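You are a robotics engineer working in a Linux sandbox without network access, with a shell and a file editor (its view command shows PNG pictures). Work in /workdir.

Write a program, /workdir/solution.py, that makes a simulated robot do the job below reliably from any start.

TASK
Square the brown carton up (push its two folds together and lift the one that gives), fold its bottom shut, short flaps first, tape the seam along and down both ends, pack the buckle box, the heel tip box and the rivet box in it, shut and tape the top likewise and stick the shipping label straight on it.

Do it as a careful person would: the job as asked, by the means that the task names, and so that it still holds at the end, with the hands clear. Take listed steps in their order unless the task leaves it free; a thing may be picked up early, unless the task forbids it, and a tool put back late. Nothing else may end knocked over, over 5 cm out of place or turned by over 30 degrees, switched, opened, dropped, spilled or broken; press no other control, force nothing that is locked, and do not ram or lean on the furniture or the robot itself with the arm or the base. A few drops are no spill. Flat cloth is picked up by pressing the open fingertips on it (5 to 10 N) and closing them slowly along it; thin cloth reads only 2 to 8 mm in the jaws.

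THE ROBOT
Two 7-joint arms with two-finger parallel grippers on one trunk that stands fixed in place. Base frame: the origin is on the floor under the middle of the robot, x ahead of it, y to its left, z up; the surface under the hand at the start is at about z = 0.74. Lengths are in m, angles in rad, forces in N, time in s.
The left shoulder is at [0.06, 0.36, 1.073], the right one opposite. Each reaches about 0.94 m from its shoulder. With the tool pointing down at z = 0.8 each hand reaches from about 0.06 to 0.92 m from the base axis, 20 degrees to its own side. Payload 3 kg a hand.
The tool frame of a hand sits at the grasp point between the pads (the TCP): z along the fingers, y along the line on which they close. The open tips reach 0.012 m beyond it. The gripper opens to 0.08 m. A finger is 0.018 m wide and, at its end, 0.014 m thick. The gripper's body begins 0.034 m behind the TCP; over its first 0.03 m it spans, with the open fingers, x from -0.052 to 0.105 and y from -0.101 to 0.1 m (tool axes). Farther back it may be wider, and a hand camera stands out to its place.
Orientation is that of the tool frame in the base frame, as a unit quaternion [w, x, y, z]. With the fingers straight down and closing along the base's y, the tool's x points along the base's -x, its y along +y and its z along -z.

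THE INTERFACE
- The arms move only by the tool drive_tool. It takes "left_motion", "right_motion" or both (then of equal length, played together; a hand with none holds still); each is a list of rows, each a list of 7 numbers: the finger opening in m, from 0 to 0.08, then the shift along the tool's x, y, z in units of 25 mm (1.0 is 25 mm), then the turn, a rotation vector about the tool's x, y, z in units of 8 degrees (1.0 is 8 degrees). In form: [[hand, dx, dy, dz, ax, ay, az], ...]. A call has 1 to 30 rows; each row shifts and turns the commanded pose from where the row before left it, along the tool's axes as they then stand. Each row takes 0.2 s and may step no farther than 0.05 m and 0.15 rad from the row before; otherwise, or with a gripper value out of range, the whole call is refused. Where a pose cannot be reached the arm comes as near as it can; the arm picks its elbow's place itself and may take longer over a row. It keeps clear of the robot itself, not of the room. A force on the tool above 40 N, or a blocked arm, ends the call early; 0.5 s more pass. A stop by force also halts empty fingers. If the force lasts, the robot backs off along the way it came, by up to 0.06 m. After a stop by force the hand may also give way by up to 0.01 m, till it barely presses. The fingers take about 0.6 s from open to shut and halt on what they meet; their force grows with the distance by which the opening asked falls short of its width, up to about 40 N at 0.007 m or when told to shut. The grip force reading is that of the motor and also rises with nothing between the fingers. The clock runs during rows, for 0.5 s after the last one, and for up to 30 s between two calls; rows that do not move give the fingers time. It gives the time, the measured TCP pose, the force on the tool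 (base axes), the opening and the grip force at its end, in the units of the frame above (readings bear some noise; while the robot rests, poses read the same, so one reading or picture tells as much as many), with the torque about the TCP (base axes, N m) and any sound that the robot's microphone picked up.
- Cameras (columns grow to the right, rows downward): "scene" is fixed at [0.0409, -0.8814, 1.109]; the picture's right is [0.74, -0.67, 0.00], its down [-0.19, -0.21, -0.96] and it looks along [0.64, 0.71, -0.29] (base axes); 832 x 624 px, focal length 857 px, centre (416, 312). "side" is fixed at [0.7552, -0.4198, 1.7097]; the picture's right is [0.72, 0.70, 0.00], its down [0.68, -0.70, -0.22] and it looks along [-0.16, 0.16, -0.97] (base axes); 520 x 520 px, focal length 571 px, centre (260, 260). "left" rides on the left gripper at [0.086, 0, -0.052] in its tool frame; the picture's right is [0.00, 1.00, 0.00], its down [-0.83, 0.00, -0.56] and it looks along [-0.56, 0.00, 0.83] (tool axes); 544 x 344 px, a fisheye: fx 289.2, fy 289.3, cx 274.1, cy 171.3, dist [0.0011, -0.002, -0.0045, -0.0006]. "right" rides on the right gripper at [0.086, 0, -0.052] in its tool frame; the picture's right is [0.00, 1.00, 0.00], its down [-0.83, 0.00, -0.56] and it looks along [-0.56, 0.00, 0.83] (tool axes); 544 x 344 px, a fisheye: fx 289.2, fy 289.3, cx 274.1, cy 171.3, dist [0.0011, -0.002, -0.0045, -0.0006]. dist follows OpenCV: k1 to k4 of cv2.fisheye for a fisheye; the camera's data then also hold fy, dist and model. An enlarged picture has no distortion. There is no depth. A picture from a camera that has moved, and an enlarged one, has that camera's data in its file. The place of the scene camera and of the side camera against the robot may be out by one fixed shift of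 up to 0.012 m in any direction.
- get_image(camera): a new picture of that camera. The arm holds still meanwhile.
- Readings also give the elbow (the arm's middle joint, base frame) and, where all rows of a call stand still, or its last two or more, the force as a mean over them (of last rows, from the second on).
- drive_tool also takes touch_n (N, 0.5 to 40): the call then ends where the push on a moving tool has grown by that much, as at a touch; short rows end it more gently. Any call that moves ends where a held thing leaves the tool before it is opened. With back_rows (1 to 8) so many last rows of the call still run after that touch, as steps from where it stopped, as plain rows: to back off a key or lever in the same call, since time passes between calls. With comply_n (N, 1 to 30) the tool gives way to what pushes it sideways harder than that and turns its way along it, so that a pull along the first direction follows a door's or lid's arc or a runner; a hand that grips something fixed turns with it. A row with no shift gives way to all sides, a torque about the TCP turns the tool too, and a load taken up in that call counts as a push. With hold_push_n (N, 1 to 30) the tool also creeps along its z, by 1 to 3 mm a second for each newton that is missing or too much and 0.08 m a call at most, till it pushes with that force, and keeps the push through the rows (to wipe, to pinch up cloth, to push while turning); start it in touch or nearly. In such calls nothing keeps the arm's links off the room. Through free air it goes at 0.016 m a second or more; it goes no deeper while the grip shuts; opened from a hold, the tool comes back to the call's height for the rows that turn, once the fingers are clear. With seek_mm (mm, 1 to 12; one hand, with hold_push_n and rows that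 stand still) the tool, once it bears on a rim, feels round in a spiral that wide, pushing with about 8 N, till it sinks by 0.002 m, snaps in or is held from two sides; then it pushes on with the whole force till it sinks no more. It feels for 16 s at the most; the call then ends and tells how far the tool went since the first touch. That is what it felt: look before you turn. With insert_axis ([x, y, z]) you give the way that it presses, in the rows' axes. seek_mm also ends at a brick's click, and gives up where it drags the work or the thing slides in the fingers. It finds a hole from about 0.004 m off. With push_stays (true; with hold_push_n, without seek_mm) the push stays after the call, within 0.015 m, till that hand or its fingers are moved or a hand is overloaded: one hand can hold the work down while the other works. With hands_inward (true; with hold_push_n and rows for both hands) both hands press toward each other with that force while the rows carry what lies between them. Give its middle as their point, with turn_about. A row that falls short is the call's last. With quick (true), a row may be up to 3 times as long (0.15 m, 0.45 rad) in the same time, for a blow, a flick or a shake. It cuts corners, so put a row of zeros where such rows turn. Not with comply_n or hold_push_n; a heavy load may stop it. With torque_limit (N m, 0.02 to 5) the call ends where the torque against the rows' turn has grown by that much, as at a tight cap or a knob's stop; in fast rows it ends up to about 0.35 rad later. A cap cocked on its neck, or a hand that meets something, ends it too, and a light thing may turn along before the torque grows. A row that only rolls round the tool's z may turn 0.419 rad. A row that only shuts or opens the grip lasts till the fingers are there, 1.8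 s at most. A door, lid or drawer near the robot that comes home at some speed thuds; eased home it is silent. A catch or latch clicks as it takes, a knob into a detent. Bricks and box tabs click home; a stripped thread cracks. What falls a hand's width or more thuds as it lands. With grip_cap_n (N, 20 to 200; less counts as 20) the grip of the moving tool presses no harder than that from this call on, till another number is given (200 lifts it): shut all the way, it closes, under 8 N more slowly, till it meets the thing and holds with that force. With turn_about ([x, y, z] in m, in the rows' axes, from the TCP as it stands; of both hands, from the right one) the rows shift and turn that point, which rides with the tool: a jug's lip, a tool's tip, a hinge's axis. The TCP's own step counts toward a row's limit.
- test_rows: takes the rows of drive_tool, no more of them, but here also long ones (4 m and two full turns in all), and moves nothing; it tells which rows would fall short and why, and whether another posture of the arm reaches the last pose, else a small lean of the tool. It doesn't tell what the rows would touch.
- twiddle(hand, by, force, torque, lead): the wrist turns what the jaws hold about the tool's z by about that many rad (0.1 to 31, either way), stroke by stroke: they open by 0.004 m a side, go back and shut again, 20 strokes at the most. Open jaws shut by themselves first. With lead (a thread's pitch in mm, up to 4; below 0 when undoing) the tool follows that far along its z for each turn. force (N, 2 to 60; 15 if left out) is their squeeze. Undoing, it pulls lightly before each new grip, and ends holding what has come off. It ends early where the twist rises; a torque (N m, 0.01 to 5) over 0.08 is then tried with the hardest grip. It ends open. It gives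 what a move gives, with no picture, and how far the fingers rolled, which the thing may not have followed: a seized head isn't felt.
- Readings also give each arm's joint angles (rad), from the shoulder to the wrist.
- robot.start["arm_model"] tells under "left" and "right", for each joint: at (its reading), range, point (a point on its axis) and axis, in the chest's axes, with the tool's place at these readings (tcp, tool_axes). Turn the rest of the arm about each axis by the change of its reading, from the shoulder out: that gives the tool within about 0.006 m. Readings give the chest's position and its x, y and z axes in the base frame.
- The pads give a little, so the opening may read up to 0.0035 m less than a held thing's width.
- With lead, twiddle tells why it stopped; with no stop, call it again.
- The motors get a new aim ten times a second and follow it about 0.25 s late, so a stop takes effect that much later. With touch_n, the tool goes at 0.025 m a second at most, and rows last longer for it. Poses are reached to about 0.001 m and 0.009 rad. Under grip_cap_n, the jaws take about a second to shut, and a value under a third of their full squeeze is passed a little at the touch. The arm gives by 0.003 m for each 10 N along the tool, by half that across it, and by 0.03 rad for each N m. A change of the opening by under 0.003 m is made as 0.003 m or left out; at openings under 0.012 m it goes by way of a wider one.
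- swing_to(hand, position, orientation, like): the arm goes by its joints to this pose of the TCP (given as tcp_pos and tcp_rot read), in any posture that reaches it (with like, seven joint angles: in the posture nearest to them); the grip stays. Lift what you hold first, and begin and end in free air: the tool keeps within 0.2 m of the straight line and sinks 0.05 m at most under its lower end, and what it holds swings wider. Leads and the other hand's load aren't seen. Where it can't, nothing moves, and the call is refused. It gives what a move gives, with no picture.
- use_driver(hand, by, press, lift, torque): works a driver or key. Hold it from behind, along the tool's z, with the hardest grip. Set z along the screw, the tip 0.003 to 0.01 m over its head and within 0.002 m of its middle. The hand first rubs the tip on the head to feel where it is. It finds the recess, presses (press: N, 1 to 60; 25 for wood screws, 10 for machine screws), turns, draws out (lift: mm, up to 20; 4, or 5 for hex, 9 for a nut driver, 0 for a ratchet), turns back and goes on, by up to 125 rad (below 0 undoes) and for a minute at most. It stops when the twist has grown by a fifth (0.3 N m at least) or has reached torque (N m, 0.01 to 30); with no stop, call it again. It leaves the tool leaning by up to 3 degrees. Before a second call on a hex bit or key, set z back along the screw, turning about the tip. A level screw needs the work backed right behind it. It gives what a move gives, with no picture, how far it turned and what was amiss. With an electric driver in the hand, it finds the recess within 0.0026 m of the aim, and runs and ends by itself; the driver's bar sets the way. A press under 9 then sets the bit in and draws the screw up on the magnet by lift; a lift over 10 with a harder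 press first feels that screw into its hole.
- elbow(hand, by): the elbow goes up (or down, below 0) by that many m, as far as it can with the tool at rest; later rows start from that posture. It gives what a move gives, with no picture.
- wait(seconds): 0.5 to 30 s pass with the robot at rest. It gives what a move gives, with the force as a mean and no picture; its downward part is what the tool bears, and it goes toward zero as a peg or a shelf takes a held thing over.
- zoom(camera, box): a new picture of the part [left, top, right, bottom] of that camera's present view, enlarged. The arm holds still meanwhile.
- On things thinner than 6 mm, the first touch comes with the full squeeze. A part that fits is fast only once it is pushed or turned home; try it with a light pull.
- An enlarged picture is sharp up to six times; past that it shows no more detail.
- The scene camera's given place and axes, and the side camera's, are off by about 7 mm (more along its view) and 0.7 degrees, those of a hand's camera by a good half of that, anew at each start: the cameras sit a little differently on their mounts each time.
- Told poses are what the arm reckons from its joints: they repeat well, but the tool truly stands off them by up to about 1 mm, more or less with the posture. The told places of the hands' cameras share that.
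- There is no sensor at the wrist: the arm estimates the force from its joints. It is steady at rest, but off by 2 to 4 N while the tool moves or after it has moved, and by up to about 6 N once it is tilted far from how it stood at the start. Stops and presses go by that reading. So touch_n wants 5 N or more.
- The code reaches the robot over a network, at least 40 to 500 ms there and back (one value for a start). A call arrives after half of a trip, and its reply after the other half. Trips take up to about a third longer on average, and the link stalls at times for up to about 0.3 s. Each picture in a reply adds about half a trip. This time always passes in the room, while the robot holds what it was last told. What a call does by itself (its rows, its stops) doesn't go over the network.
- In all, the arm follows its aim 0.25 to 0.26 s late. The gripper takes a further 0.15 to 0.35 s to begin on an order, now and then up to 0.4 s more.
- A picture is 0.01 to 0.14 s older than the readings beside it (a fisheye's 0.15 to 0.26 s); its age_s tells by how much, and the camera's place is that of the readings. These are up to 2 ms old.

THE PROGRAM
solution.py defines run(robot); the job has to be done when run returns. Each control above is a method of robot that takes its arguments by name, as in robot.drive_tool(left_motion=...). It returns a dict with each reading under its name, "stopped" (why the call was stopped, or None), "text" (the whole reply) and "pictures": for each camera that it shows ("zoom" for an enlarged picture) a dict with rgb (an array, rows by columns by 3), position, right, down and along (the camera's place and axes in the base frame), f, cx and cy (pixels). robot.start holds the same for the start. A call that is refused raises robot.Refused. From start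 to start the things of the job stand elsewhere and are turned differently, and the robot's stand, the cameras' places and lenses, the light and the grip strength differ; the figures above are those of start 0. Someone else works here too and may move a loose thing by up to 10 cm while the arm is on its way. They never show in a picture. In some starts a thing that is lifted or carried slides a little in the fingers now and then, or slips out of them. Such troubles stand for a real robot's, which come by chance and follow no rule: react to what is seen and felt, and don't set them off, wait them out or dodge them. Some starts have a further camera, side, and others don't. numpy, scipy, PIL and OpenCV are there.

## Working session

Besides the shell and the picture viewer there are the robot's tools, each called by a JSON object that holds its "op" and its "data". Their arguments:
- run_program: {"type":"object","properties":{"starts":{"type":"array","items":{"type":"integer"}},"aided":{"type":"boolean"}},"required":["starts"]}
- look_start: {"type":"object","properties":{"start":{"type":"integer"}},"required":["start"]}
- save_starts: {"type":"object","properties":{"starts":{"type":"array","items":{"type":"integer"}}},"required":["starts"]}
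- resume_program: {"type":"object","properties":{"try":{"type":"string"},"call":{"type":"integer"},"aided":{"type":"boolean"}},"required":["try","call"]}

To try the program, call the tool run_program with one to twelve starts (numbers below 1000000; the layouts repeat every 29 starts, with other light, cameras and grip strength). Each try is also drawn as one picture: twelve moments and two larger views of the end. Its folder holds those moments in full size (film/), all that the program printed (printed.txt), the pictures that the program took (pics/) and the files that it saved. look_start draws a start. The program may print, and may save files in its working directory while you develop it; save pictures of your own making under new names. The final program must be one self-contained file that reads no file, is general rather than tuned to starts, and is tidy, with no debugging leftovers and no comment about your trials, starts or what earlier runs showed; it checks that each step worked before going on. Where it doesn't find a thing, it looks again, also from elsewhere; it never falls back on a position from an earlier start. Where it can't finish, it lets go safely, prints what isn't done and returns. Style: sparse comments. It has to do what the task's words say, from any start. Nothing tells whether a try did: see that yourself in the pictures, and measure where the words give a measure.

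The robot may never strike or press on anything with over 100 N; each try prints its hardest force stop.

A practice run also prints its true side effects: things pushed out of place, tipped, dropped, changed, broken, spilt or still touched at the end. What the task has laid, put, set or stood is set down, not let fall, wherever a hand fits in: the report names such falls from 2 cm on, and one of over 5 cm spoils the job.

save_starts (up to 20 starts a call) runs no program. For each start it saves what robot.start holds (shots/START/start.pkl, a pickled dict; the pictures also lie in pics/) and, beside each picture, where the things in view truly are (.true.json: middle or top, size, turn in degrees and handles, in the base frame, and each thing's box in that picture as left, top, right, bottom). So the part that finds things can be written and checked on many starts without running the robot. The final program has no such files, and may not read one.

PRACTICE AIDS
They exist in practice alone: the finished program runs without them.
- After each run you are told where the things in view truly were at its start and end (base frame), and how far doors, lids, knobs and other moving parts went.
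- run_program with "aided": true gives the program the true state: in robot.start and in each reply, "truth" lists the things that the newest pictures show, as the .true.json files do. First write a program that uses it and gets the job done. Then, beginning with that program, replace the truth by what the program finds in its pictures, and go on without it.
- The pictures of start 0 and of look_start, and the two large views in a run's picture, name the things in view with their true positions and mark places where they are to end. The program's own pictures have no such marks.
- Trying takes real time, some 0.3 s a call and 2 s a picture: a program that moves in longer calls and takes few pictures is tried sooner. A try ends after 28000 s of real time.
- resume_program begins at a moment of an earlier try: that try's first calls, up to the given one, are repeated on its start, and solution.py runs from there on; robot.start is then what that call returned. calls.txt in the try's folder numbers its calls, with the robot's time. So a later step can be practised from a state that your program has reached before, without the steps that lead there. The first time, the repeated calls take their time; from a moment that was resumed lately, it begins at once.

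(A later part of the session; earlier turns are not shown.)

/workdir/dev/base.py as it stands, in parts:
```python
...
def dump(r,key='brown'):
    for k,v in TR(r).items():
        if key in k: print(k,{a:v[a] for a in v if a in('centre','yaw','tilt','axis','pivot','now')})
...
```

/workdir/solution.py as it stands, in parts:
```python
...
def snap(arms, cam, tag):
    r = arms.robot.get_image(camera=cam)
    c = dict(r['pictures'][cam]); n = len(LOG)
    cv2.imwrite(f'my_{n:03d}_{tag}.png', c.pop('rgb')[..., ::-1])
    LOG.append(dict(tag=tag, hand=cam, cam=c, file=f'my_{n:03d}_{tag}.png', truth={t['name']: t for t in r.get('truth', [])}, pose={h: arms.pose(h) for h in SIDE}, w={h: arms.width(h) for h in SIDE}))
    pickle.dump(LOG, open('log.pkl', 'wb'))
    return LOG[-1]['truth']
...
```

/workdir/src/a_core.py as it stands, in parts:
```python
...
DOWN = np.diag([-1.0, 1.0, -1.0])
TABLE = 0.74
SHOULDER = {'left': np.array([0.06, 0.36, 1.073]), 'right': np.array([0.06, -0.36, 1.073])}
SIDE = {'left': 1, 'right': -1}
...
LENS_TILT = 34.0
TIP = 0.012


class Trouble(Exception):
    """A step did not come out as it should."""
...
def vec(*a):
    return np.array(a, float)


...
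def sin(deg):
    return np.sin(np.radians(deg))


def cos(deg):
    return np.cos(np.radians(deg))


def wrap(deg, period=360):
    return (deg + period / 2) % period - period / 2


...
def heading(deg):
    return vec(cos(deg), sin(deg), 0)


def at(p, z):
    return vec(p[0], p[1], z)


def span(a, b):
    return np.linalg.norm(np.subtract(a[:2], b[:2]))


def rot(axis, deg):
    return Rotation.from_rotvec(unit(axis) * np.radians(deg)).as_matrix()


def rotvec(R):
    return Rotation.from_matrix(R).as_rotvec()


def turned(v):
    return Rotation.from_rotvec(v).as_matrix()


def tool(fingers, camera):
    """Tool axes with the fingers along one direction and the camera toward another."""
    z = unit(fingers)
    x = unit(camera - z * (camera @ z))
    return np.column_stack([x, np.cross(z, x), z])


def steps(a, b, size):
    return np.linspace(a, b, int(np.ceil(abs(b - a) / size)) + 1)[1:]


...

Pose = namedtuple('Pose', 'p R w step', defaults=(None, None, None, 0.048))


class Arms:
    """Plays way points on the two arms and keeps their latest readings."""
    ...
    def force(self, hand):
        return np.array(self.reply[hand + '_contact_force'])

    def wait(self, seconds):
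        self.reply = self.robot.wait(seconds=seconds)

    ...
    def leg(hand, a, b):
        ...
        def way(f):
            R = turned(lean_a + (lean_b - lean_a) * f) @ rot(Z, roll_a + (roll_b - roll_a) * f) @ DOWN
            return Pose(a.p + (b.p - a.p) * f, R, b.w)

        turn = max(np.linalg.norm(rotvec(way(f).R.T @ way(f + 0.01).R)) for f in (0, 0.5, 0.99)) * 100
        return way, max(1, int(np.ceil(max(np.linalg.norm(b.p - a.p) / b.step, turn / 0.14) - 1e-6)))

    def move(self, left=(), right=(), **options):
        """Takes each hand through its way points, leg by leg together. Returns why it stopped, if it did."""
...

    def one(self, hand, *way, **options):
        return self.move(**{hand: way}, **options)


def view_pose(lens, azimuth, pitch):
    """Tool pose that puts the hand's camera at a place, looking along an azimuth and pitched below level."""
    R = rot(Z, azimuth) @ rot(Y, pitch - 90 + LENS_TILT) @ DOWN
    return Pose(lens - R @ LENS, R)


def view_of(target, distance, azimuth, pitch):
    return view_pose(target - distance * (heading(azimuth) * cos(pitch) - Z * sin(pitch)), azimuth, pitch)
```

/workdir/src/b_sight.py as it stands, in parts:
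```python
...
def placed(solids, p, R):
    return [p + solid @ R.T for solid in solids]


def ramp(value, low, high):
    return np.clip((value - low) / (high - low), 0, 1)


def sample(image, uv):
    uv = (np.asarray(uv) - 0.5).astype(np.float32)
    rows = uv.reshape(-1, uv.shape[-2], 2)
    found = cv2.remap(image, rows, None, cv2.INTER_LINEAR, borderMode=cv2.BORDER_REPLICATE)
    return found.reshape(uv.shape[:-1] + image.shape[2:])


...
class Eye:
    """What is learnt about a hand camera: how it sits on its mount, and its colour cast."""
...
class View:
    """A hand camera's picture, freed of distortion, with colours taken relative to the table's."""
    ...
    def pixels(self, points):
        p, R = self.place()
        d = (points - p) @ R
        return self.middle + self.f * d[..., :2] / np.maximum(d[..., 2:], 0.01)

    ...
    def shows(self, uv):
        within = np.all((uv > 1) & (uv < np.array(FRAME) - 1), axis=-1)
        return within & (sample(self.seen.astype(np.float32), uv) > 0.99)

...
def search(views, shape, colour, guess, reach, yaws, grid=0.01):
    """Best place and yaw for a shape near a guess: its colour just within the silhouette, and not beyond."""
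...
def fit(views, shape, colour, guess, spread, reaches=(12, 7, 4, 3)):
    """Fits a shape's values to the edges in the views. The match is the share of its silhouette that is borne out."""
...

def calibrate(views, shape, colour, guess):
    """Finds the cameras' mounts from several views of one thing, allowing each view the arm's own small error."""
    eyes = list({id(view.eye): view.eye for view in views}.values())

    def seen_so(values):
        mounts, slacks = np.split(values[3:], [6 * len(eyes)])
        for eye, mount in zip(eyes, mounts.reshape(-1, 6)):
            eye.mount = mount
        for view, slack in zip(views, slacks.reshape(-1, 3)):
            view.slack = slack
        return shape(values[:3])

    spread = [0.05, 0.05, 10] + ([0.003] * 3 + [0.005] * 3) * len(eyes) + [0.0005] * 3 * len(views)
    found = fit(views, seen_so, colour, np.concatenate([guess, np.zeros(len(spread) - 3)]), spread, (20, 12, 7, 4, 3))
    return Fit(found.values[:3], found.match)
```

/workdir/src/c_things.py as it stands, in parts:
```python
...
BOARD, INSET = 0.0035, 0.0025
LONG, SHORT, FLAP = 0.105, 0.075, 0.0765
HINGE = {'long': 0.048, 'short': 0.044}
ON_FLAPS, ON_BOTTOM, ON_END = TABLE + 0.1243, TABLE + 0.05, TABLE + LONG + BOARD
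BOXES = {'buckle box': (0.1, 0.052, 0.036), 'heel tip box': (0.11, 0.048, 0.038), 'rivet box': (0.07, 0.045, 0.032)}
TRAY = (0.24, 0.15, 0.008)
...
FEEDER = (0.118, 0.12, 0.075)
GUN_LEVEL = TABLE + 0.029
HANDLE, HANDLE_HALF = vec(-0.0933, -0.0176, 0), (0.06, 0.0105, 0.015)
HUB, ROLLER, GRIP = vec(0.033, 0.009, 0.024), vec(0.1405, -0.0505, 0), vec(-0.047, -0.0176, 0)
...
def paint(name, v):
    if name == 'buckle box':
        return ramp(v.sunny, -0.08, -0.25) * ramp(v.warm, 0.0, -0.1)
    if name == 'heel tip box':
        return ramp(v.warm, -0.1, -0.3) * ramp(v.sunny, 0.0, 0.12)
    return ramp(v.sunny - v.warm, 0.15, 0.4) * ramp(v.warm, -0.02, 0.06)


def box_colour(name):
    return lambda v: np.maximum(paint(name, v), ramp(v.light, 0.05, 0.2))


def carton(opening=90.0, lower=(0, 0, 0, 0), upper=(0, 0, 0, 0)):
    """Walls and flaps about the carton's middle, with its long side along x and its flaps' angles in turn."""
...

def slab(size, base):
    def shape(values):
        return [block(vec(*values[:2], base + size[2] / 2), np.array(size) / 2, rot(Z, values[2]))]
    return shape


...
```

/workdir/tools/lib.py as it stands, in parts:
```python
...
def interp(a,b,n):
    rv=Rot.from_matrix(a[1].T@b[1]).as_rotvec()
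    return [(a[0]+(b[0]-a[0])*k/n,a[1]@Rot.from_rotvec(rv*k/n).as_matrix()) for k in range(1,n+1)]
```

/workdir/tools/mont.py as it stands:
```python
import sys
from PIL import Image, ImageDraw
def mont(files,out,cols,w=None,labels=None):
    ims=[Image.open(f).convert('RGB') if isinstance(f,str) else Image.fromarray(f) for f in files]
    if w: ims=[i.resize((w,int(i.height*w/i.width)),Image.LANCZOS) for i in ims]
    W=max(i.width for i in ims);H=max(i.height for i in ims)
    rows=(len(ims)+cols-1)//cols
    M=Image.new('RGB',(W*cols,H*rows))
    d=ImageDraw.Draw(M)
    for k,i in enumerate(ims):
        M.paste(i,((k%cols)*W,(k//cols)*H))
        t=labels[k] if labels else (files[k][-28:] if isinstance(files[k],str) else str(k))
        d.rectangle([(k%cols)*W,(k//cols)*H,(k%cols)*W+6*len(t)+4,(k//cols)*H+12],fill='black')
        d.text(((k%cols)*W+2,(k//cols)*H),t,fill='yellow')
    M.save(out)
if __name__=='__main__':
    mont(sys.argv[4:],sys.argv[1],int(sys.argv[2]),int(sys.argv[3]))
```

View /workdir/v/m.png

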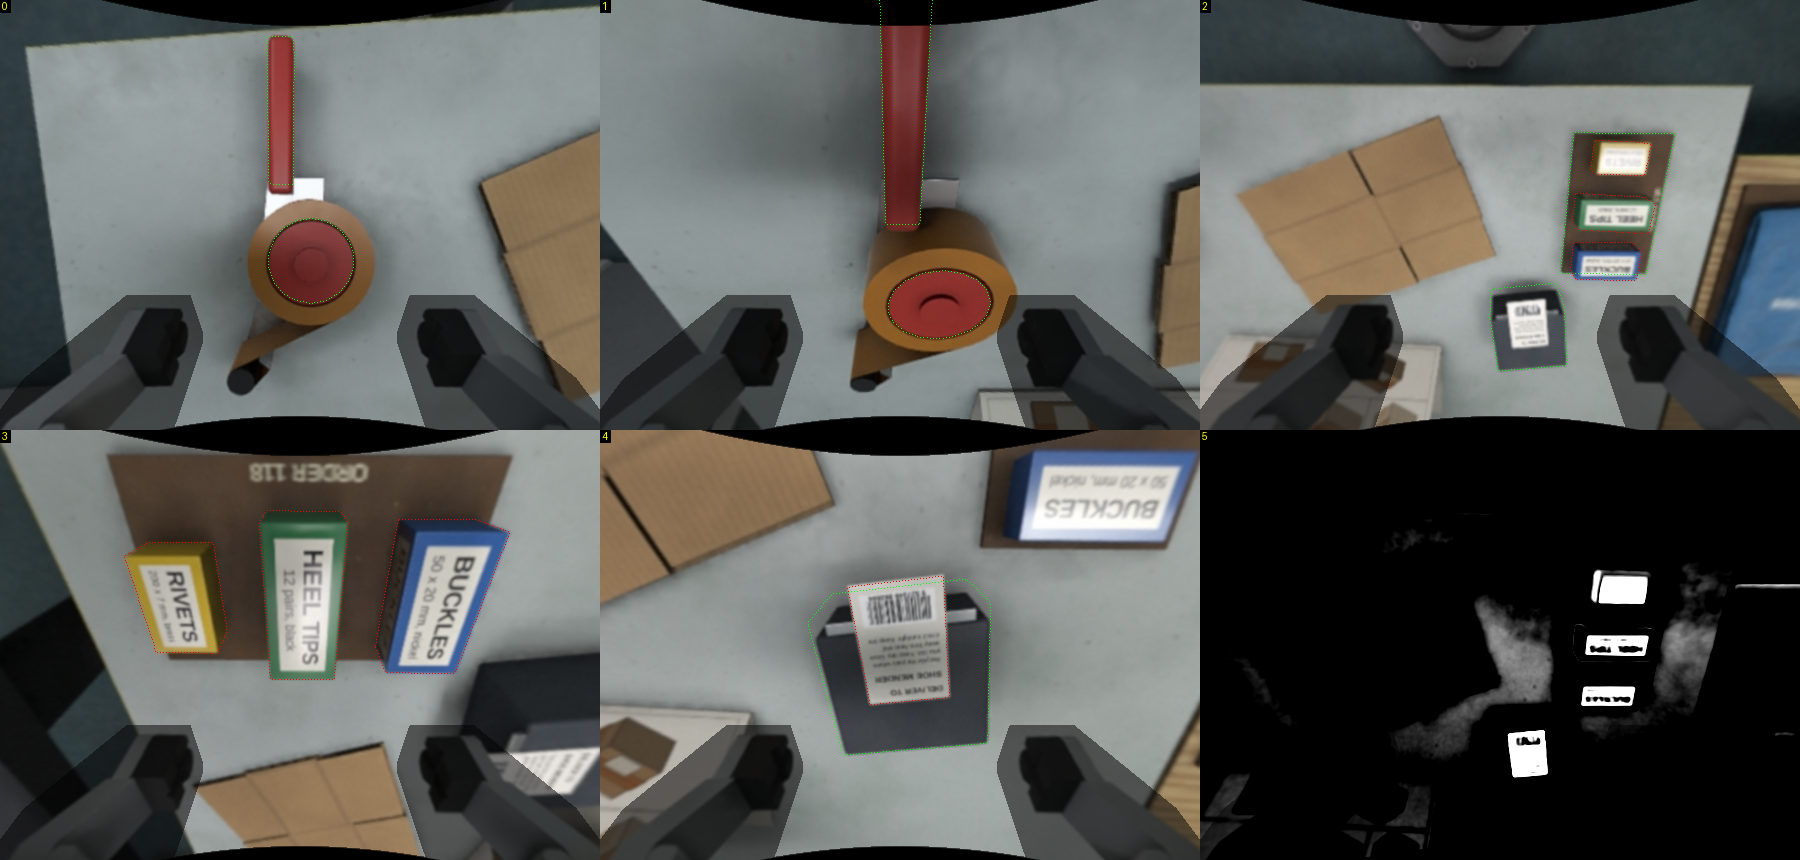

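```bash
cd /workdir && cut -c1-150 runs/011_start0/printed.txt | sed 's/| B.*FL/FL/' | head -12; cut -c1-170 runs/012_start0/printed.txt | sed 's/| B.*FL/FL/' | head -8;  cut -c1-170 runs/013_start0/printed.txt | sed 's/| B.*FL/FL/' | head -22; cat runs/013_start0/calls.txt | tail -4
```

```text
12 C[0.554, -0.281, 0.742] yaw-98.0 tilt0 rw11.9 bw168.1 lw11.9 FL [3.8, 17.6, 2.5]  FR [-3.6, -16.5,
20 C[0.553, -0.281, 0.742] yaw-98.0 tilt0 rw19.7 bw160.3 lw19.7 FL [1.3, 12.9, 1.0]  FR [-2.8, -10.9,
30 C[0.552, -0.28, 0.743] yaw-98.0 tilt1 rw30.2 bw149.8 lw30.2 FL [2.1, 6.9, -0.8]  FR [-1.6, -8.3, 1
45 C[0.552, -0.28, 0.745] yaw-98.0 tilt2 rw45.8 bw134.2 lw45.8 FL [1.0, 5.0, -2.9]  FR [-1.1, -6.1, 3
60 C[0.552, -0.28, 0.745] yaw-98.0 tilt2 rw61.5 bw118.5 lw61.5 FL [0.6, 2.8, -2.4]  FR [-1.1, -5.1, 3
75 C[0.552, -0.28, 0.746] yaw-98.0 tilt2 rw77.2 bw102.8 lw77.2 FL [0.8, 3.0, -2.2]  FR [-1.5, -3.9, 4
back C[0.551, -0.282, 0.746] yaw-98.0 tilt2 rw74.4 bw105.6 lw74.4 FL [0.5, 1.0, -2.8]  FR [-1.7, -2.3
back C[0.551, -0.282, 0.755] yaw-98.0 tilt3 rw61.4 bw118.6 lw61.4 FL [0.4, 0.0, -2.4]  FR [-1.2, -0.4
back C[0.55, -0.289, 0.742] yaw-98.0 tilt0 rw24.6 bw155.4 lw24.6 FL [0.1, -0.6, -1.5]  FR [-0.7, 0.1, 
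wait C[0.55, -0.289, 0.742] yaw-98.0 tilt0 rw24.6 bw155.4 lw24.6 FL [0.0, -0.6, -1.5]  FR [-0.8, 0.2, 
press C[0.552, -0.28, 0.746] yaw-98.0 tilt2 rw83.1 bw96.9 lw83.1 FL [0.8, 4.5, -2.2]  FR [-1.5, -7.4, 14.1] 
left off C[0.552, -0.278, 0.742] yaw-98.0 tilt0 rw80.1 bw100.0 lw80.0 FL [0.3, -0.5, -2.0]  FR [-1.4, -5.2, 13.9] 
left off C[0.552, -0.277, 0.742] yaw-98.0 tilt0 rw80.0 bw100.0 lw80.0 FL [-0.2, -0.7, -1.9]  FR [-0.8, -5.4, 13.8] 
90 C[0.552, -0.277, 0.742] yaw-98.0 tilt0 rw90.0 bw90.0 lw90.0 FL [0.1, -1.0, -1.8]  FR [-1.1, -2.3, 14.1] 
100 C[0.552, -0.277, 0.742] yaw-98.0 tilt0 rw100.2 bw79.8 lw100.2 FL [0.1, -0.9, -1.8]  FR [0.3, 0.4, 15.9] 
110 C[0.552, -0.277, 0.742] yaw-98.0 tilt0 rw110.8 bw69.2 lw110.8 FL [0.0, -0.9, -1.8]  FR [-0.2, 4.1, 16.8] 
95 C[0.552, -0.278, 0.742] yaw-98.0 tilt0 rw95.5 bw84.5 lw95.5 FL [0.0, -0.9, -1.8]  FR [-1.6, -0.1, 16.5] 
80 C[0.552, -0.278, 0.742] yaw-98.0 tilt0 rw80.4 bw99.6 lw80.4 FL [0.0, -0.9, -1.8]  FR [0.3, -3.7, 14.5] 
120 C[0.549, -0.284, 0.742] yaw-98.0 tilt0 rw123.5 FL [0.0, -0.8, -1.8]  FR [0.2, 0.8, 4.3] 
130 C[0.55, -0.281, 0.742] yaw-98.0 tilt0 rw132.5 FL [-0.1, -0.8, -1.4]  FR [-0.9, -0.8, 2.2] 
140 C[0.554, -0.272, 0.742] yaw-98.0 tilt0 rw135.0 FL [-0.1, -0.4, -1.6]  FR [-4.9, -10.9, 27.6] 
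STOP stopped in row 3 (right hand): the force on the tool passed its limit at 50 N (the reading
150 C[0.556, -0.268, 0.742] yaw-98.0 tilt0 rw134.4 FL [0.5, -0.6, -1.3]  FR [-1.8, 1.7, 0.3] 
STOP stopped in row 4 (right hand): the force on the tool passed its limit at 52 N (the reading
160 C[0.558, -0.267, 0.742] yaw-98.0 tilt0 rw135.0 FL [0.3, 0.8, -1.3]  FR [-2.2, -0.6, 5.9] 
STOP stopped in row 4 (right hand): the force on the tool passed its limit at 55 N (the reading
168 C[0.559, -0.266, 0.742] yaw-97.0 tilt0 rw135.0 FL [0.7, -0.2, -0.9]  FR [1.1, 0.4, 4.8] 
STOP stopped in row 4 (right hand): the force on the tool passed its limit at 53 N (the reading
174 C[0.56, -0.265, 0.742] yaw-96.0 tilt0 rw135.0 FL [0.5, -0.3, -1.5]  FR [1.3, 1.6, 6.4] 
STOP stopped in row 4 (right hand): the force on the tool passed its limit at 56 N (the reading
178 C[0.561, -0.265, 0.742] yaw-96.0 tilt0 rw135.0 FL [0.3, 1.1, -1.3]  FR [-0.2, -0.1, 7.1] 
wait C[0.561, -0.264, 0.742] yaw-96.0 tilt0 rw135.0 FL [-0.2, 0.4, -0.9]  FR [1.1, -1.9, 6.8] 
STOP stopped in row 4 (right hand): the force on the tool passed its limit at 45 N (the reading
165 C[0.562, -0.262, 0.742] yaw-95.0 tilt0 rw135.0 FL [-0.7, 0.3, -0.8]  FR [-1.2, -2.7, 8.7] 
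STOP stopped in row 5 (right hand): the force on the tool passed its limit at 48 N (the reading
150 C[0.561, -0.258, 0.742] yaw-94.0 tilt0 rw135.0 FL [-0.4, -0.6, -1.9]  FR [-1.0, 0.6, 5.6] 
135 C[0.551, -0.263, 0.742] yaw-97.0 tilt0 rw130.2 FL [-0.4, -0.4, -2.1]  FR [0.1, 0.6, 1.2] 
120 C[0.551, -0.257, 0.742] yaw-98.0 tilt0 rw112.4 FL [-0.2, -0.7, -2.1]  FR [-1.4, 0.6, 0.0] 
105 C[0.551, -0.257, 0.742] yaw-98.0 tilt0 rw93.3 FL [-0.2, -0.7, -2.1]  FR [0.0, 0.9, 0.3] 
90 C[0.551, -0.257, 0.742] yaw-98.0 tilt0 rw92.6 FL [-0.2, -1.1, -2.0]  FR [-0.9, -0.4, 0.8] 
38 64.8 s drive_tool
39 66.7 s drive_tool
40 77.5 s wait
41 77.7 s get_image
```

```bash
cd /workdir && python3 - <<'EOF'
s=open('src/a_core.py').read()
s=s.replace("""Pose = namedtuple('Pose', 'p R w step', defaults=(None, None, None, 0.048))
""","""Pose = namedtuple('Pose', 'p R w step about', defaults=(None, None, None, 0.048, np.zeros(3)))
Pose.__doc__ = 'A way point: place, axes, opening, length of a row, and the point of the tool that moves straight.'


def stretch(hand, pose):
    \"\"\"How far the arm is stretched in a pose, as the wrist's distance from the shoulder.\"\"\"
    z = pose.R[:, 2]
    arm = pose.p - 0.207 * z - SHOULDER[hand]
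    return np.hypot(arm @ z, np.linalg.norm(np.cross(arm, z)) - 0.088)
""")
s=s.replace("""            return Pose(a.p + (b.p - a.p) * f, R, b.w)

        turn = max(np.linalg.norm(rotvec(way(f).R.T @ way(f + 0.01).R)) for f in (0, 0.5, 0.99)) * 100
        return way, max(1, int(np.ceil(max(np.linalg.norm(b.p - a.p) / b.step, turn / 0.14) - 1e-6)))
""","""            return Pose((a.p + a.R @ b.about) * (1 - f) + (b.p + b.R @ b.about) * f - R @ b.about, R, b.w)

        pairs = [(way(f), way(f + 0.01)) for f in (0, 0.25, 0.5, 0.75, 0.99)]
        rows = max(max(np.linalg.norm(q.p - p.p) / b.step, np.linalg.norm(rotvec(p.R.T @ q.R)) / 0.14) for p, q in pairs)
        return way, max(1, int(np.ceil(rows * 100 - 1e-6)))
""")
s=s.replace("""    def one(self, hand, *way, **options):
        return self.move(**{hand: way}, **options)
""","""    def one(self, hand, *way, **options):
        return self.move(**{hand: way}, **options)

    def both(self, way_of, **options):
        return self.move(**{hand: way_of(hand) for hand in SIDE}, **options)

    def shifted(self, hand, by, **more):
        return Pose(self.aim[hand].p + by, **more)

    def lag(self, hand):
        return self.aim[hand].p - self.pose(hand)[0]

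    def pinch(self, hand, force):
        \"\"\"Shuts the fingers and returns how wide the thing between them is.\"\"\"
        self.one(hand, Pose(w=0.0), grip_cap_n=force)
        self.one(hand, Pose())
        return self.width(hand)
""")
s=s[:s.index("def view_of")]+'''def view_of(hand, target, distance, azimuth, pitch):
    """A pose for looking at a target, flatter and from farther off where the arm would not reach."""
    while True:
        pose = view_pose(target - distance * (heading(azimuth) * cos(pitch) - Z * sin(pitch)), azimuth, pitch)
        if stretch(hand, pose) < REACH or pitch < 38:
            return pose
        distance *= sin(pitch) / sin(pitch - 2)
        pitch -= 2


'''
s=s.replace("TIP = 0.012\n","TIP = 0.012\nREACH = 0.7\n")
open('src/a_core.py','w').write(s)
s=open('src/c_things.py').read()
s=s.replace("vec(-0.0933, -0.0176, 0), (0.06, 0.0105, 0.015)","vec(-0.0908, -0.0176, 0), (0.0627, 0.0105, 0.015)")
s=s.replace("""def box_colour(name):
    return lambda v: np.maximum(paint(name, v), ramp(v.light, 0.05, 0.2))
""","""def box_colour(name, glare):
    return lambda v: np.maximum(paint(name, v), glare * ramp(v.light, 0.05, 0.2))
""")
s=s.replace("def slab(",'''def standing(level, lower=0):
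    """The carton with its middle at a level: x, y, yaw, shear, and the angles of its upper flaps."""
    def shape(values):
        return placed(carton(values[3], [lower] * 4, values[4:]), at(values, level), rot(Z, values[2]))
    return shape


def slab(''')
s+='''def rim(place, half, offset=(0, 0)):
    """Points round a rectangle on the table."""
    line = np.linspace(-1, 1, 15)
    square = [(a, b) for a in line for b in (-1, 1)] + [(b, a) for a in line for b in (-1, 1)]
    return place[:2] + (np.array(square) * half[:2] + offset) @ rot(Z, place[2])[:2, :2].T


def gun_rim(place):
    return np.vstack([rim(place, (0.05, 0.05), HUB[:2]), rim(place, HANDLE_HALF, HANDLE[:2]),
                      rim(place, (0.03, 0.015), (0.123, -0.045))])


def room(points, place, half):
    """The least distance of points from a rectangle; below zero if some lie in it."""
    out = np.abs((points - place[:2]) @ rot(Z, place[2])[:2, :2]) - half
    return np.where(out.min(1) > 0, np.linalg.norm(out, axis=1), out.max(1)).min()


'''
open('src/c_things.py','w').write(s)
EOF
cat > src/d_poses.py <<'EOF'
# ---------------------------------------------------------------- hand poses at the carton

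class Carton:
    """Where the standing carton is: its middle, the directions along and across it, and its flaps' angles."""

    def __init__(self, values, level):
        self.middle = at(values, level)
        self.yaw = values[2]
        self.along, self.across = heading(self.yaw), heading(self.yaw + 90)
        self.long_flaps, self.short_flaps = values[4::2], values[5::2]

    def point(self, along=0.0, across=0.0, up=0.0):
        return self.middle + self.along * along + self.across * across + Z * up

    def hinge(self, kind, out):
        return self.middle + out * ((SHORT if kind == 'long' else LONG) + BOARD / 2) + Z * HINGE[kind]


def edge_on(point, out, lean, w, camera=1, step=0.048):
    """Both fingertips' edges at a point of a face that looks outward; the camera outward, or inward."""
    R = tool(-Z * cos(lean) - out * sin(lean), out * camera)
    return Pose(point - R @ vec(-0.009 * camera, 0, TIP), R, w, step)


def flap_axes(out, angle):
    return Z * cos(angle) - out * sin(angle), out * cos(angle) + Z * sin(angle)


def on_short_flap(box, out, angle, gap=0.0):
    """Shut fingers bearing on the outer face of a short flap that is folded in by an angle."""
    flap, face = flap_axes(out, angle)
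    lean = np.interp(angle, [100, 150], [45, 30])
    fingers = -Z * cos(lean) - out * sin(lean)
    R = tool(fingers, box.across)
    side = R[:, 1] * np.sign(R[:, 1] @ out)
    bulge = max(-(fingers * TIP + side * 0.014) @ face, -(fingers * TIP - side * 0.014) @ face,
                -(side * 0.026 - fingers * 0.022) @ face)
    radius = np.interp(angle, [60, 100], [0.055, 0.04])
    return Pose(box.hinge('short', out) + flap * radius + face * (0.002 + bulge + gap) + box.across * 0.025, R, 0.0)


def on_long_flap(box, out, angle, gap=0.0):
    flap, face = flap_axes(out, angle)
    pose = edge_on(box.hinge('long', out) + flap * 0.062 + face * (0.002 + gap), out, 45, 0.04)
    return pose._replace(p=pose.p + face * 0.018 * max(0, -pose.R[:, 0] @ face))


def on_both_long_flaps(box, angle, press=0.0):
    """A fingertip on each long flap, near the robot's end of the seam."""
    opening = np.clip(2 * (SHORT + BOARD / 2 - 0.06 * sin(angle)), 0, 0.08)
    return Pose(box.point(-0.06, 0, HINGE['long'] + 0.06 * cos(angle) + 0.002 + TIP - press), tool(-Z, -box.along), opening)


def carried(hold, point, to, turn, step=0.03):
    """The pose that takes a point held from a pose to another place, turned."""
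    return Pose(to + turn @ (hold.p - point), turn @ hold.R, None, step, hold.R.T @ (point - hold.p))


EOF
cat > src/e_job.py <<'EOF'
# ---------------------------------------------------------------- the job

class Job:
    def __init__(self, robot):
        self.robot = robot
        self.arms = Arms(robot)
        self.eyes = {hand: Eye() for hand in SIDE}
        self.level, self.lower = ON_FLAPS, 0

    # ---- looking

    def view(self, hand):
        picture = self.robot.get_image(camera=hand)['pictures'][hand]
        return View(picture, self.eyes[hand], self.arms.width(hand))

    def look(self, **poses):
        self.arms.move(**{hand: [pose._replace(w=0.08), Pose()] for hand, pose in poses.items()})
        return [self.view(hand) for hand in poses]

    def look_from_sides(self, target, azimuth=70, distance=0.35, pitch=50):
        self.rise()
        return self.look(**{h: view_of(h, target, distance, -s * azimuth, pitch) for h, s in SIDE.items()})

    def rise(self, *hands, height=1.03):
        low = [h for h in hands or SIDE if self.arms.aim[h].p[2] < height - 0.01]
        if low:
            self.arms.move(**{h: Pose(at(self.arms.aim[h].p, height)) for h in low})

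    def parked(self, hand):
        return Pose(vec(self.spot[0] - 0.05, self.spot[1] + 0.33 * SIDE[hand], 1.08), rot(Z, -45 * SIDE[hand]) @ DOWN)

    def survey(self):
        """Finds the table's edge and the things on it, and chooses where to work."""
        places = {'left': 0.1, 'right': -0.42}
        views = self.look(**{h: view_pose(vec(0.38, y, 1.2), 0, 70) for h, y in places.items()})
        edge = self.table_edge(views)
        for ahead, aside in ((0.07, 0), (0.11, 0.08), (0.03, -0.08)):
            views += self.look(**{h: view_pose(vec(edge + ahead, y + aside, 1.2), 0, 58) for h, y in places.items()})
            middle = vec(edge + 0.2, -0.25, 0)
            guess = search(views, flat, tan, middle, 0.24, range(-180, 0, 10), 0.02)
            lying = calibrate(views, flat, brown, guess)
            tray = locate(views[::2], slab(TRAY, TABLE), dark_brown, middle + 0.35 * Y, 0.24, range(0, 180, 10))
            feeder = locate(views[::2], slab(FEEDER, TABLE), slate, tray.values + 0.17 * X, 0.22, range(-45, 45, 10))
            tape_gun = locate(views[1::2], gun, red, middle - 0.35 * Y, 0.24, range(-180, 180, 10))
            if min(lying.match, tray.match, feeder.match, tape_gun.match) > 0.35:
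                break
        else:
            raise Trouble('not all things of the job were found')
        self.place, self.tray, self.feeder, self.gun = lying.values, tray.values, feeder.values, tape_gun.values
        self.gun_home = self.gun
        self.fixtures = np.vstack([rim(self.tray, np.array(TRAY) / 2), rim(self.feeder, np.array(FEEDER) / 2)])
        self.spot = vec(max(0.525, edge + 0.115), -0.17, 0)
        while room(self.fixtures, self.spot, (0, 0)) < 0.15:
            self.spot[1] -= 0.005

    @staticmethod
    def table_edge(views):
        xs = np.arange(0.2, 0.6, 0.002)
        found = []
        for view in views:
            for y in view.place()[0][1] + np.arange(-0.2, 0.2, 0.01):
                uv = view.pixels(np.column_stack([xs, xs * 0 + y, xs * 0 + TABLE]))
                lit = (sample(view.light, uv) > -0.45) & view.shows(uv)
                lit = np.convolve(lit, np.ones(5), 'same') > 4.5
                if lit.any():
                    found.append(xs[np.argmax(lit) - 2])
        return np.median(found)

    # ---- squaring up

    def find_tube(self):
        """Finds the carton while it lies, flat or opened, with its yaw such that it opens by its right fold."""
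        for azimuth, distance in ((55, 0.4), (25, 0.45), (85, 0.42)):
            views = self.look_from_sides(at(self.place, TABLE + 0.03), azimuth, distance, 55)
            fits = []
            for opening in (2, 30, 60, 90):
                for yaw in self.place[2] + vec(0, 180)[:1 + (opening not in (2, 90))]:
                    guess = search(views, tube, brown, vec(*self.place[:2], yaw, opening), 0.14,
                                   yaw + np.arange(-40, 41, 10), 0.02)
                    fits.append(fit(views, tube, brown, guess, (0.05, 0.05, 20, 1 if opening == 2 else 20),
                                    (20, 12, 7, 4, 3)))
            best = max(fits, key=lambda f: f.match)
            if best.match > 0.5:
                self.place = best.values[:3].copy()
                if best.values[3] < 12:
                    self.place[2] = max(self.place[2] + vec(0, 180), key=lambda yaw: self.slits(views, yaw))
                self.place[2] = wrap(self.place[2] + 90) - 90
                return best.values[3]
        raise Trouble('the carton was not found')

    def slits(self, views, yaw):
        """How dark it is where the slits between the flat's upper flaps would be at a yaw."""
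        across = np.concatenate([np.linspace(0.06, 0.11, 8), -np.linspace(0.06, 0.11, 8)])
        grid = np.array([[[u, v, 0] for u in np.linspace(-0.04, -0.02, 21)] for v in across])
        points = at(self.place, TABLE + 0.0125) + grid @ rot(Z, yaw).T
        lights = [sample(view.light, view.pixels(points)) for view in views]
        return sum(np.median(np.median(light, axis=1) - light.min(1)) for light in lights)

    def drag_flat(self, goal):
        """Presses the right fingertips on the flat's middle and slides it to a place, clear of the other things."""
        start = self.place
        turn = goal[2] - start[2]
        goal = vec(*goal[:2], start[2] + np.clip(turn, -100, 100))
        things = np.vstack([self.fixtures, gun_rim(self.gun)])
        nudges = sorted((vec(x, y, 0) for x in np.arange(-0.04, 0.041, 0.005) for y in np.arange(-0.04, 0.041, 0.005)),
                        key=np.linalg.norm)
        height = TABLE + 2 * BOARD + TIP
        first = rot(Z, (start[2] - goal[2]) / 2) @ DOWN
        way = []
        for f in np.linspace(0, 1, 13)[1:]:
            place = start + (goal - start) * vec(min(1, 2 * f), min(1, 2 * f), f)
            place += max(nudges, key=lambda nudge: min(room(things, place + nudge, FLAT), 0.015))
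            way.append(Pose(at(place, height), rot(Z, place[2] - start[2]) @ first, step=0.012))
        self.arms.move(left=self.parked('left'), right=Pose(at(start, 0.95), first, 0.08))
        self.arms.one('right', Pose(at(start, height + 0.02)), Pose(at(start, height - 0.002), step=0.006))
        self.arms.one('right', *(pose._replace(p=pose.p - 0.002 * Z) for pose in way))
        self.arms.one('right', self.arms.shifted('right', 0.02 * Z, step=0.01))
        self.place = goal

    def lay_flat_ready(self):
        """Brings the flat to where both folds can be reached."""
        goal = vec(self.spot[0], -0.15, -90)
        while room(self.fixtures, goal, FLAT + (0.035, 0)) < 0.012:
            goal[1] -= 0.005
        while room(gun_rim(self.gun), goal, FLAT + (0.07, -0.02)) < 0.012:
            self.make_way(goal)
        for _ in range(6):
            if span(self.place, goal) < 0.012 and abs(self.place[2] - goal[2]) < 4:
                return
            self.drag_flat(goal)
            self.find_tube()
        raise Trouble('the flat carton would not slide into place')

    def calibrate_eyes(self):
        for _ in range(3):
            target = at(self.place, TABLE)
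            views = [view for azimuth in (70, 115, 25) for view in self.look_from_sides(target, azimuth, 0.36, 56)]
            found = calibrate(views, flat, brown, self.place)
            if found.match > 0.8:
                self.place = found.values
                return
            self.find_tube()
        raise Trouble('the views of the carton do not agree')

    def open_flat(self):
        """Pushes the two folds together and lifts the right one; the base slides away from the things on the left."""
        arms, right = self.arms, heading(self.place[2])
        left_fold = at(self.place, TABLE) - right * (LONG + SHORT)

        def left_at(x, lean, z=0.0, step=0.048):
            return edge_on(left_fold + right * x + Z * (0.0014 + 0.018 * sin(lean) + z), -right, lean, 0.04, 1, step)

        def right_at(x, z, step=0.048):
            return edge_on(left_fold + right * (2 * LONG + x) + Z * z, right, 15, 0.04, -1, step)

        width = 2 * SHORT
        arms.move(left=[left_at(-0.008, 5, 0.2), left_at(-0.008, 5, 0.02), left_at(-0.008, 5, step=0.006), Pose()],
                  right=[right_at(width + 0.008, 0.2), right_at(width + 0.008, 0.03), right_at(width + 0.008, 0.0085),
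                         Pose()])
        sag = {hand: arms.lag(hand)[2] * Z for hand in SIDE}
        poses = [(left_at(push, 5, step=0.002), right_at(width - push, 0.0085 + lift, 0.002))
                 for push, lift in ((-0.004, 0), (0.007, 0.001), (0.012, 0.004), (0.013, 0.01))]
        slide = 0
        for angle in (12, 20, 30, 40, 50, 60, 70, 80):
            push = np.interp(angle, (12, 20, 30, 60), (0.01, 0.007, 0.005, 0.003))
            radius = width - np.interp(angle, (70, 80), (0, 0.003))
            slide = 0.8 * width * (1 - cos(angle))
            poses.append((left_at(slide + push, max(5, angle - 45), step=0.005),
                          right_at(slide + radius * cos(angle) - push, BOARD + radius * sin(angle), 0.005)))
        ways = {hand: [pair[k]._replace(p=pair[k].p + sag[hand]) for pair in poses] for k, hand in enumerate(SIDE)}
        arms.both(lambda hand: ways[hand][:6])
        gave = (arms.force('right') - arms.force('left')) @ right / 2 > 5
        if gave:
            arms.both(lambda hand: ways[hand][6:])
            self.place[:2] = (left_fold + right * (slide + LONG))[:2]
        arms.one('left', arms.shifted('left', Z * 0.01 - right * 0.012, step=0.005))
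        arms.one('left', arms.shifted('left', Z * 0.2 - right * 0.12))
        if gave:
            self.overfold(80)

    def overfold(self, start):
        """Leans the opened carton well past square, so that it springs back to square."""
        arms, right = self.arms, heading(self.place[2])
        base = at(self.place, TABLE + BOARD) + right * LONG

        def at_fold(angle, press):
            return edge_on(base + (2 * SHORT - press) * (right * cos(angle) + Z * sin(angle)), right, 15, 0.04, -1, 0.008)

        arms.one('right', *(at_fold(a, np.interp(a, (110, 130), (0.004, 0.001))) for a in np.linspace(start, 133, 8)))
        arms.wait(8)
        arms.one('right', *(at_fold(a, -0.004) for a in (120, 105, 90, 75)))
        arms.one('right', arms.shifted('right', Z * 0.05 + right * 0.03))

    def square_up(self):
        opening = self.find_tube()
        calibrated = False
        for _ in range(5):
            if opening < 12:
                self.lay_flat_ready()
                if not calibrated:
                    self.calibrate_eyes()
                    calibrated = True
                self.open_flat()
            elif abs(opening - 90) < 10:
                return
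            else:
                raise Trouble('half open')
            opening = self.find_tube()
        raise Trouble('the carton would not open')

    def stand_up(self):
        """Lifts the opened carton by the upper flap of its bottom and stands it on the other end."""
        arms = self.arms
        opening = self.find_tube()
        for _ in range(3):
            if self.place[1] > self.spot[1] - 0.03:
                break
            right = heading(self.place[2])
            wall = at(self.place, TABLE + 0.135) + right * (LONG + BOARD + 0.06 * cos(opening))
            arms.move(left=self.parked('left'), right=edge_on(wall + right * 0.025 + Z * 0.1, right, 10, 0.06))
            arms.one('right', edge_on(wall + right * 0.025, right, 10, 0.06),
                     edge_on(wall + (self.spot[1] - self.place[1]) * Y, right, 10, 0.06, step=0.012))
            arms.one('right', arms.shifted('right', right * 0.02))
            self.place[1] = self.spot[1]
            opening = self.find_tube()
        right, ahead = heading(self.place[2]), heading(self.place[2] + 90)
        middle = at(self.place, TABLE + BOARD + SHORT * sin(opening))
        hold = Pose(middle - ahead * 0.1 + right * SHORT * cos(opening) + Z * (SHORT * sin(opening) + BOARD / 2),
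                    tool(ahead, right), 0.04)
        arms.move(left=Pose(hold.p - ahead * 0.04 + Y * 0.15 + Z * 0.15, tool(ahead, Z), 0.04), right=self.parked('right'))
        arms.one('left', hold._replace(p=hold.p - ahead * 0.045 + Z * 0.1), Pose(hold.p - ahead * 0.045),
                 hold._replace(step=0.012))
        if arms.pinch('left', 30) < 0.001:
            raise Trouble('the flap was missed')
        high = at(self.spot, 0.98)
        upright = tool(-Z, Y) @ hold.R.T
        arms.one('left', carried(hold, middle, at(middle, 0.95), np.eye(3), 0.015),
                 carried(hold, middle, high, rot(Z, -90) @ upright),
                 carried(hold, middle, at(self.spot, 0.95), upright),
                 carried(hold, middle, at(self.spot, ON_FLAPS + 0.012), upright, 0.02))
        arms.one('left', carried(hold, middle, at(self.spot, ON_FLAPS - 0.002), upright, 0.004), touch_n=8)
        arms.one('left', Pose(w=0.03))
        self.place = vec(*self.spot[:2], 90)

    # ---- folding

    def find_carton(self, yaw, long=0, short=0):
        """Finds the standing carton, given the yaw and the flaps' angles that it should have."""
        shape = standing(self.level, self.lower)
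        for azimuth, distance in ((70, 0.36), (35, 0.42), (100, 0.4)):
            views = self.look_from_sides(at(self.place, self.level + 0.02), azimuth, distance)
            guess = vec(*self.place[:2], yaw, 90, long, short, long, short)
            spread = (0.05, 0.05, 20, 2, 10, 10, 10, 10)
            found = fit(views, shape, brown, guess, spread, (20, 12, 7, 4, 3))
            if found.match < 0.7:
                guess = search(views, shape, brown, guess, 0.14, yaw + np.arange(-90, 90, 10), 0.02)
                found = max(found, fit(views, shape, brown, guess, spread, (20, 12, 7, 4, 3)), key=lambda f: f.match)
            if found.match > 0.55:
                self.place = found.values[:3]
                return Carton(found.values, self.level)
        raise Trouble('the carton was not found')

    def turn_carton(self, box, yaw):
        """Slides the carton to the work spot and turns it there, by one of its long flaps."""
        arms = self.arms
        out = -box.across
        hold = Pose(box.hinge('long', out) + flap_axes(out, box.long_flaps[0])[0] * 0.053, tool(-Z, -box.along), 0.03)
        arms.move(left=self.parked('left'), right=hold._replace(p=hold.p + Z * 0.09))
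        arms.one('right', hold._replace(step=0.02))
        if arms.pinch('right', 200) > 0.001:
            arms.one('right', carried(hold, box.middle, box.middle + Z * 0.002, np.eye(3)),
                     carried(hold, box.middle, at(self.spot, self.level + 0.002), rot(Z, yaw - box.yaw), 0.006))
            self.place = vec(*self.spot[:2], yaw)
        arms.one('right', Pose(w=0.03))

    def fold_short_flaps(self):
        arms = self.arms
        box = self.find_carton(90)
        outs = {hand: box.along * side for hand, side in SIDE.items()}

        def way(hand, angles):
            return [on_short_flap(box, outs[hand], angle) for angle in angles]

        def near(hand):
            pose = on_short_flap(box, outs[hand], 0, 0.04)
            return [pose._replace(p=pose.p + Z * 0.08), on_short_flap(box, outs[hand], 0, 0.015)]

        arms.both(near)
        arms.both(lambda hand: way(hand, steps(-10, 115, 4.3)))
        arms.wait(8)
        arms.both(lambda hand: way(hand, steps(115, 50, 6)))
        arms.both(lambda hand: arms.shifted(hand, Z * 0.08 + outs[hand] * 0.1))
        box = self.find_carton(90, 0, 65)
        self.turn_carton(box, 0)

    def fold_long_flaps(self):
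        """The right hand keeps the short flaps down till the left has the first long flap over them."""
        arms = self.arms
        box = self.find_carton(0, 0, 65)
        along, across = box.along, box.across
        hinge = box.hinge('long', across)
        hold = Pose(hinge + Z * 0.055 - along * 0.097, tool(along, Z), 0.03)
        press = Pose(box.point(0, -0.04, HINGE['short'] + 0.011), tool(-Z, -across), 0.08)

        def rolled(angle):
            return carried(hold, hinge, hinge, rot(along, angle), 0.004)

        arms.move(left=[hold._replace(p=hold.p - along * 0.04 + across * 0.05 + Z * 0.12), Pose(hold.p - along * 0.04)],
                  right=press._replace(p=press.p + Z * 0.13))
        arms.one('right', Pose(press.p + Z * 0.045), press._replace(step=0.006))
        arms.one('left', hold._replace(step=0.01))
        if arms.pinch('left', 40) < 0.001:
            raise Trouble('the flap was missed')
        arms.one('left', rolled(40))
        arms.one('right', Pose(press.p + Z * 0.04, step=0.01), Pose(press.p + Z * 0.13))
        arms.one('left', rolled(68))
        near = on_long_flap(box, -across, 0, 0.04)
        arms.one('right', near._replace(p=near.p + Z * 0.08), on_long_flap(box, -across, 0, 0.015),
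                 *(on_long_flap(box, -across, angle) for angle in steps(-10, 90, 3)))
        arms.wait(3)
        arms.one('right', *(on_long_flap(box, -across, angle) for angle in steps(90, 40, 5)))
        arms.one('right', arms.shifted('right', Z * 0.1 - across * 0.15))
        arms.one('left', rolled(40), Pose(w=0.025), Pose(), Pose())
        arms.one('left', arms.shifted('left', flap_axes(across, 40)[0] * 0.04 - along * 0.01, step=0.01))
        arms.one('left', arms.shifted('left', Z * 0.1))

    def hold_shut(self):
        arms = self.arms
        box = self.find_carton(0, 40, 85)
        first = on_both_long_flaps(box, 30)
        arms.move(left=first._replace(p=first.p + Z * 0.1), right=self.parked('right'))
        arms.one('left', first._replace(p=first.p + Z * 0.02), *(on_both_long_flaps(box, a) for a in steps(30, 90, 5)),
                 on_both_long_flaps(box, 90, 0.006)._replace(step=0.003), Pose())

    def make_way(self, goal):
        raise Trouble('gun in the way')

    def stages(self):
        return [self.survey, self.square_up, self.stand_up, self.fold_short_flaps, self.fold_long_flaps, self.hold_shut]


EOF
python3 - <<'EOF'
s=open('/workdir/src/b_sight.py').read()
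s=s.replace("def calibrate(",'''def locate(views, shape, colour, guess, reach, yaws, grid=0.01):
    return fit(views, shape, colour, search(views, shape, colour, guess, reach, yaws, grid), (0.05, 0.05, 20))


def calibrate(''')
open('/workdir/src/b_sight.py','w').write(s)
s=open('/workdir/src/c_things.py').read()
s=s.replace("ON_FLAPS, ON_BOTTOM, ON_END = TABLE + 0.1243, TABLE + 0.05,","FLAT = np.array([LONG + SHORT, HINGE['long'] + FLAP])\nON_FLAPS, ON_BOTTOM, ON_END = TABLE + 0.1243, TABLE + 0.0503,")
open('/workdir/src/c_things.py','w').write(s)
EOF
cat > dev/log.py <<'EOF'
# ---- dev only
import pickle, sys, base64, traceback, time
np.set_printoptions(precision=4, suppress=True, linewidth=250)
TRACE = open('trace.txt', 'w', buffering=1)
LOG = []
def _f(v, k=3): return '(' + ' '.join(f'{x:.{k}f}' for x in v) + ')'
def _state(T):
    s = ''
    c = T.get('brown carton')
    if c: s += f" C{_f(c['centre'])} y{c['yaw']:.0f} t{c['tilt']}"
    for n in ('right wall', 'left wall'):
        if 'brown carton ' + n in T: s += f" w{T['brown carton ' + n]['now']:.0f}"; break
    for e in ('bottom', 'top'):
        s += ' ' + e[0].upper() + ':' + ','.join(f"{T[k]['now']:.0f}" if k in T else '' for n in ('left', 'right', 'front', 'back') for k in [f'brown carton {n} {e} flap'])
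    return s
class Spy:
    def __init__(s, robot, n): s.r = robot; s.n = n; s.start = robot.start; s.truth = {}
    def __getattr__(s, name):
        def call(**k):
            fr = sys._getframe(1); names = []
            while fr and len(names) < 1:
                if fr.f_code.co_name not in ('play', 'move', 'one', 'both', 'wait', 'pinch', 'view', 'look', '<listcomp>', 'look_from_sides', '_view', '<lambda>'): names.append(f'{fr.f_code.co_name}:{fr.f_lineno}')
                fr = fr.f_back
            r = getattr(s.r, name)(**k); s.n += 1
            T = s.truth = {t['name']: t for t in r.get('truth', [])}
            line = f"{s.n} {r.get('clock', 0):.0f}s {names[0]} {name[:5]}"
            for h in SIDE:
                if h + '_tcp_pos' in r and (h + '_motion' in k or name == 'wait' or np.linalg.norm(r[h + '_contact_force']) > 5):
                    line += f" {h[0].upper()}{_f(r[h + '_tcp_pos'])} F{_f(r[h + '_contact_force'], 0)} w{r[h + '_width'] * 1000:.1f}"
            if name != 'get_image': line += _state(T)
            if r.get('stopped'): line += ' STOP ' + r['stopped'][:110]
            if r.get('sound'): line += ' SOUND ' + str(r['sound'])
            TRACE.write(line + '\n')
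            if name == 'get_image':
                LOG.append(dict(n=s.n, hand=k['camera'], where=names[0], truth=T, mount=JOB.eyes[k['camera']].mount.copy(), cast=JOB.eyes[k['camera']].cast, w=JOB.arms.width(k['camera'])))
                pickle.dump(LOG, open('log.pkl', 'wb'))
            return r
        return call
def _watch(name):
    f = globals()[name]
    def g(*a, **k):
        r = f(*a, **k); c = sys._getframe(1).f_code.co_name
        if c not in ('calibrate',):
            if c == 'locate': c = sys._getframe(3).f_code.co_name
            TRACE.write(f'   {name} {c} {_f(r.values[:2], 4)} {_f(r.values[2:], 1)} m{r.match:.2f}' + (' ' + ' '.join(_f(e.mount * 1000, 1) for e in JOB.eyes.values()) if name == 'calibrate' else '') + '\n')
        return r
    globals()[name] = g
_watch('fit'); _watch('calibrate')
_locate = locate
def locate(*a, **k): return _locate(*a, **k)
def run(robot):
    global JOB
    first, n = 0, 0
    if RESUME: first, n, state, aim = pickle.loads(base64.b64decode(RESUME))
    spy = Spy(robot, n); JOB = job = Job(spy)
    if RESUME:
        for h, (m, c) in state.pop('eyes').items(): job.eyes[h].mount, job.eyes[h].cast = m, c
        job.__dict__.update(state); job.arms.aim = {h: Pose(*a) for h, a in aim.items()}
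    for k, stage in enumerate(job.stages()):
        stage = stage[-1] if isinstance(stage, tuple) else stage
        if k < first: continue
        state = {a: v for a, v in job.__dict__.items() if a not in ('robot', 'arms', 'eyes')}
        state['eyes'] = {h: (e.mount, e.cast) for h, e in job.eyes.items()}
        pickle.dump((k, spy.n, state, {h: tuple(a) for h, a in job.arms.aim.items()}), open(f'state_{k:02d}.pkl', 'wb'))
        TRACE.write(f'== {k} {stage.__name__} after call {spy.n}\n')
        if k > LAST: break
        try: stage()
        except Exception as e:
            tb = traceback.extract_tb(e.__traceback__)
            msg = f'FAILED {k} {stage.__name__}: {e!r} at ' + ' '.join(f'{t.name}:{t.lineno}' for t in tb[1:])
            print(msg); TRACE.write(msg + '\n'); break
EOF
cat > build.sh <<'EOF'
#!/bin/bash
# build.sh [last stage] [run stage] : development build; build.sh final
cd /workdir
if [ "$1" = final ]; then cat src/*.py > solution.py; python3 -m py_compile solution.py; exit; fi
python3 - "$@" <<'PY'
import sys,glob,base64,pickle
a=sys.argv[1:]; s=''.join(open(f).read() for f in sorted(glob.glob('src/*.py')))+open('dev/log.py').read()
s+=f"LAST = {int(a[0]) if a else 99}\n"
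if len(a)>1:
    b=open(f'runs/{a[1]}/state_{int(a[2]):02d}.pkl','rb').read(); s+=f"RESUME = {base64.b64encode(b)!r}\n"; print('resume',a[1],'call',pickle.loads(b)[1])
else: s+="RESUME = None\n"
open('solution.py','w').write(s); compile(s,'solution.py','exec')
PY
EOF
chmod +x build.sh; ./build.sh
```

```text
(no output)
```

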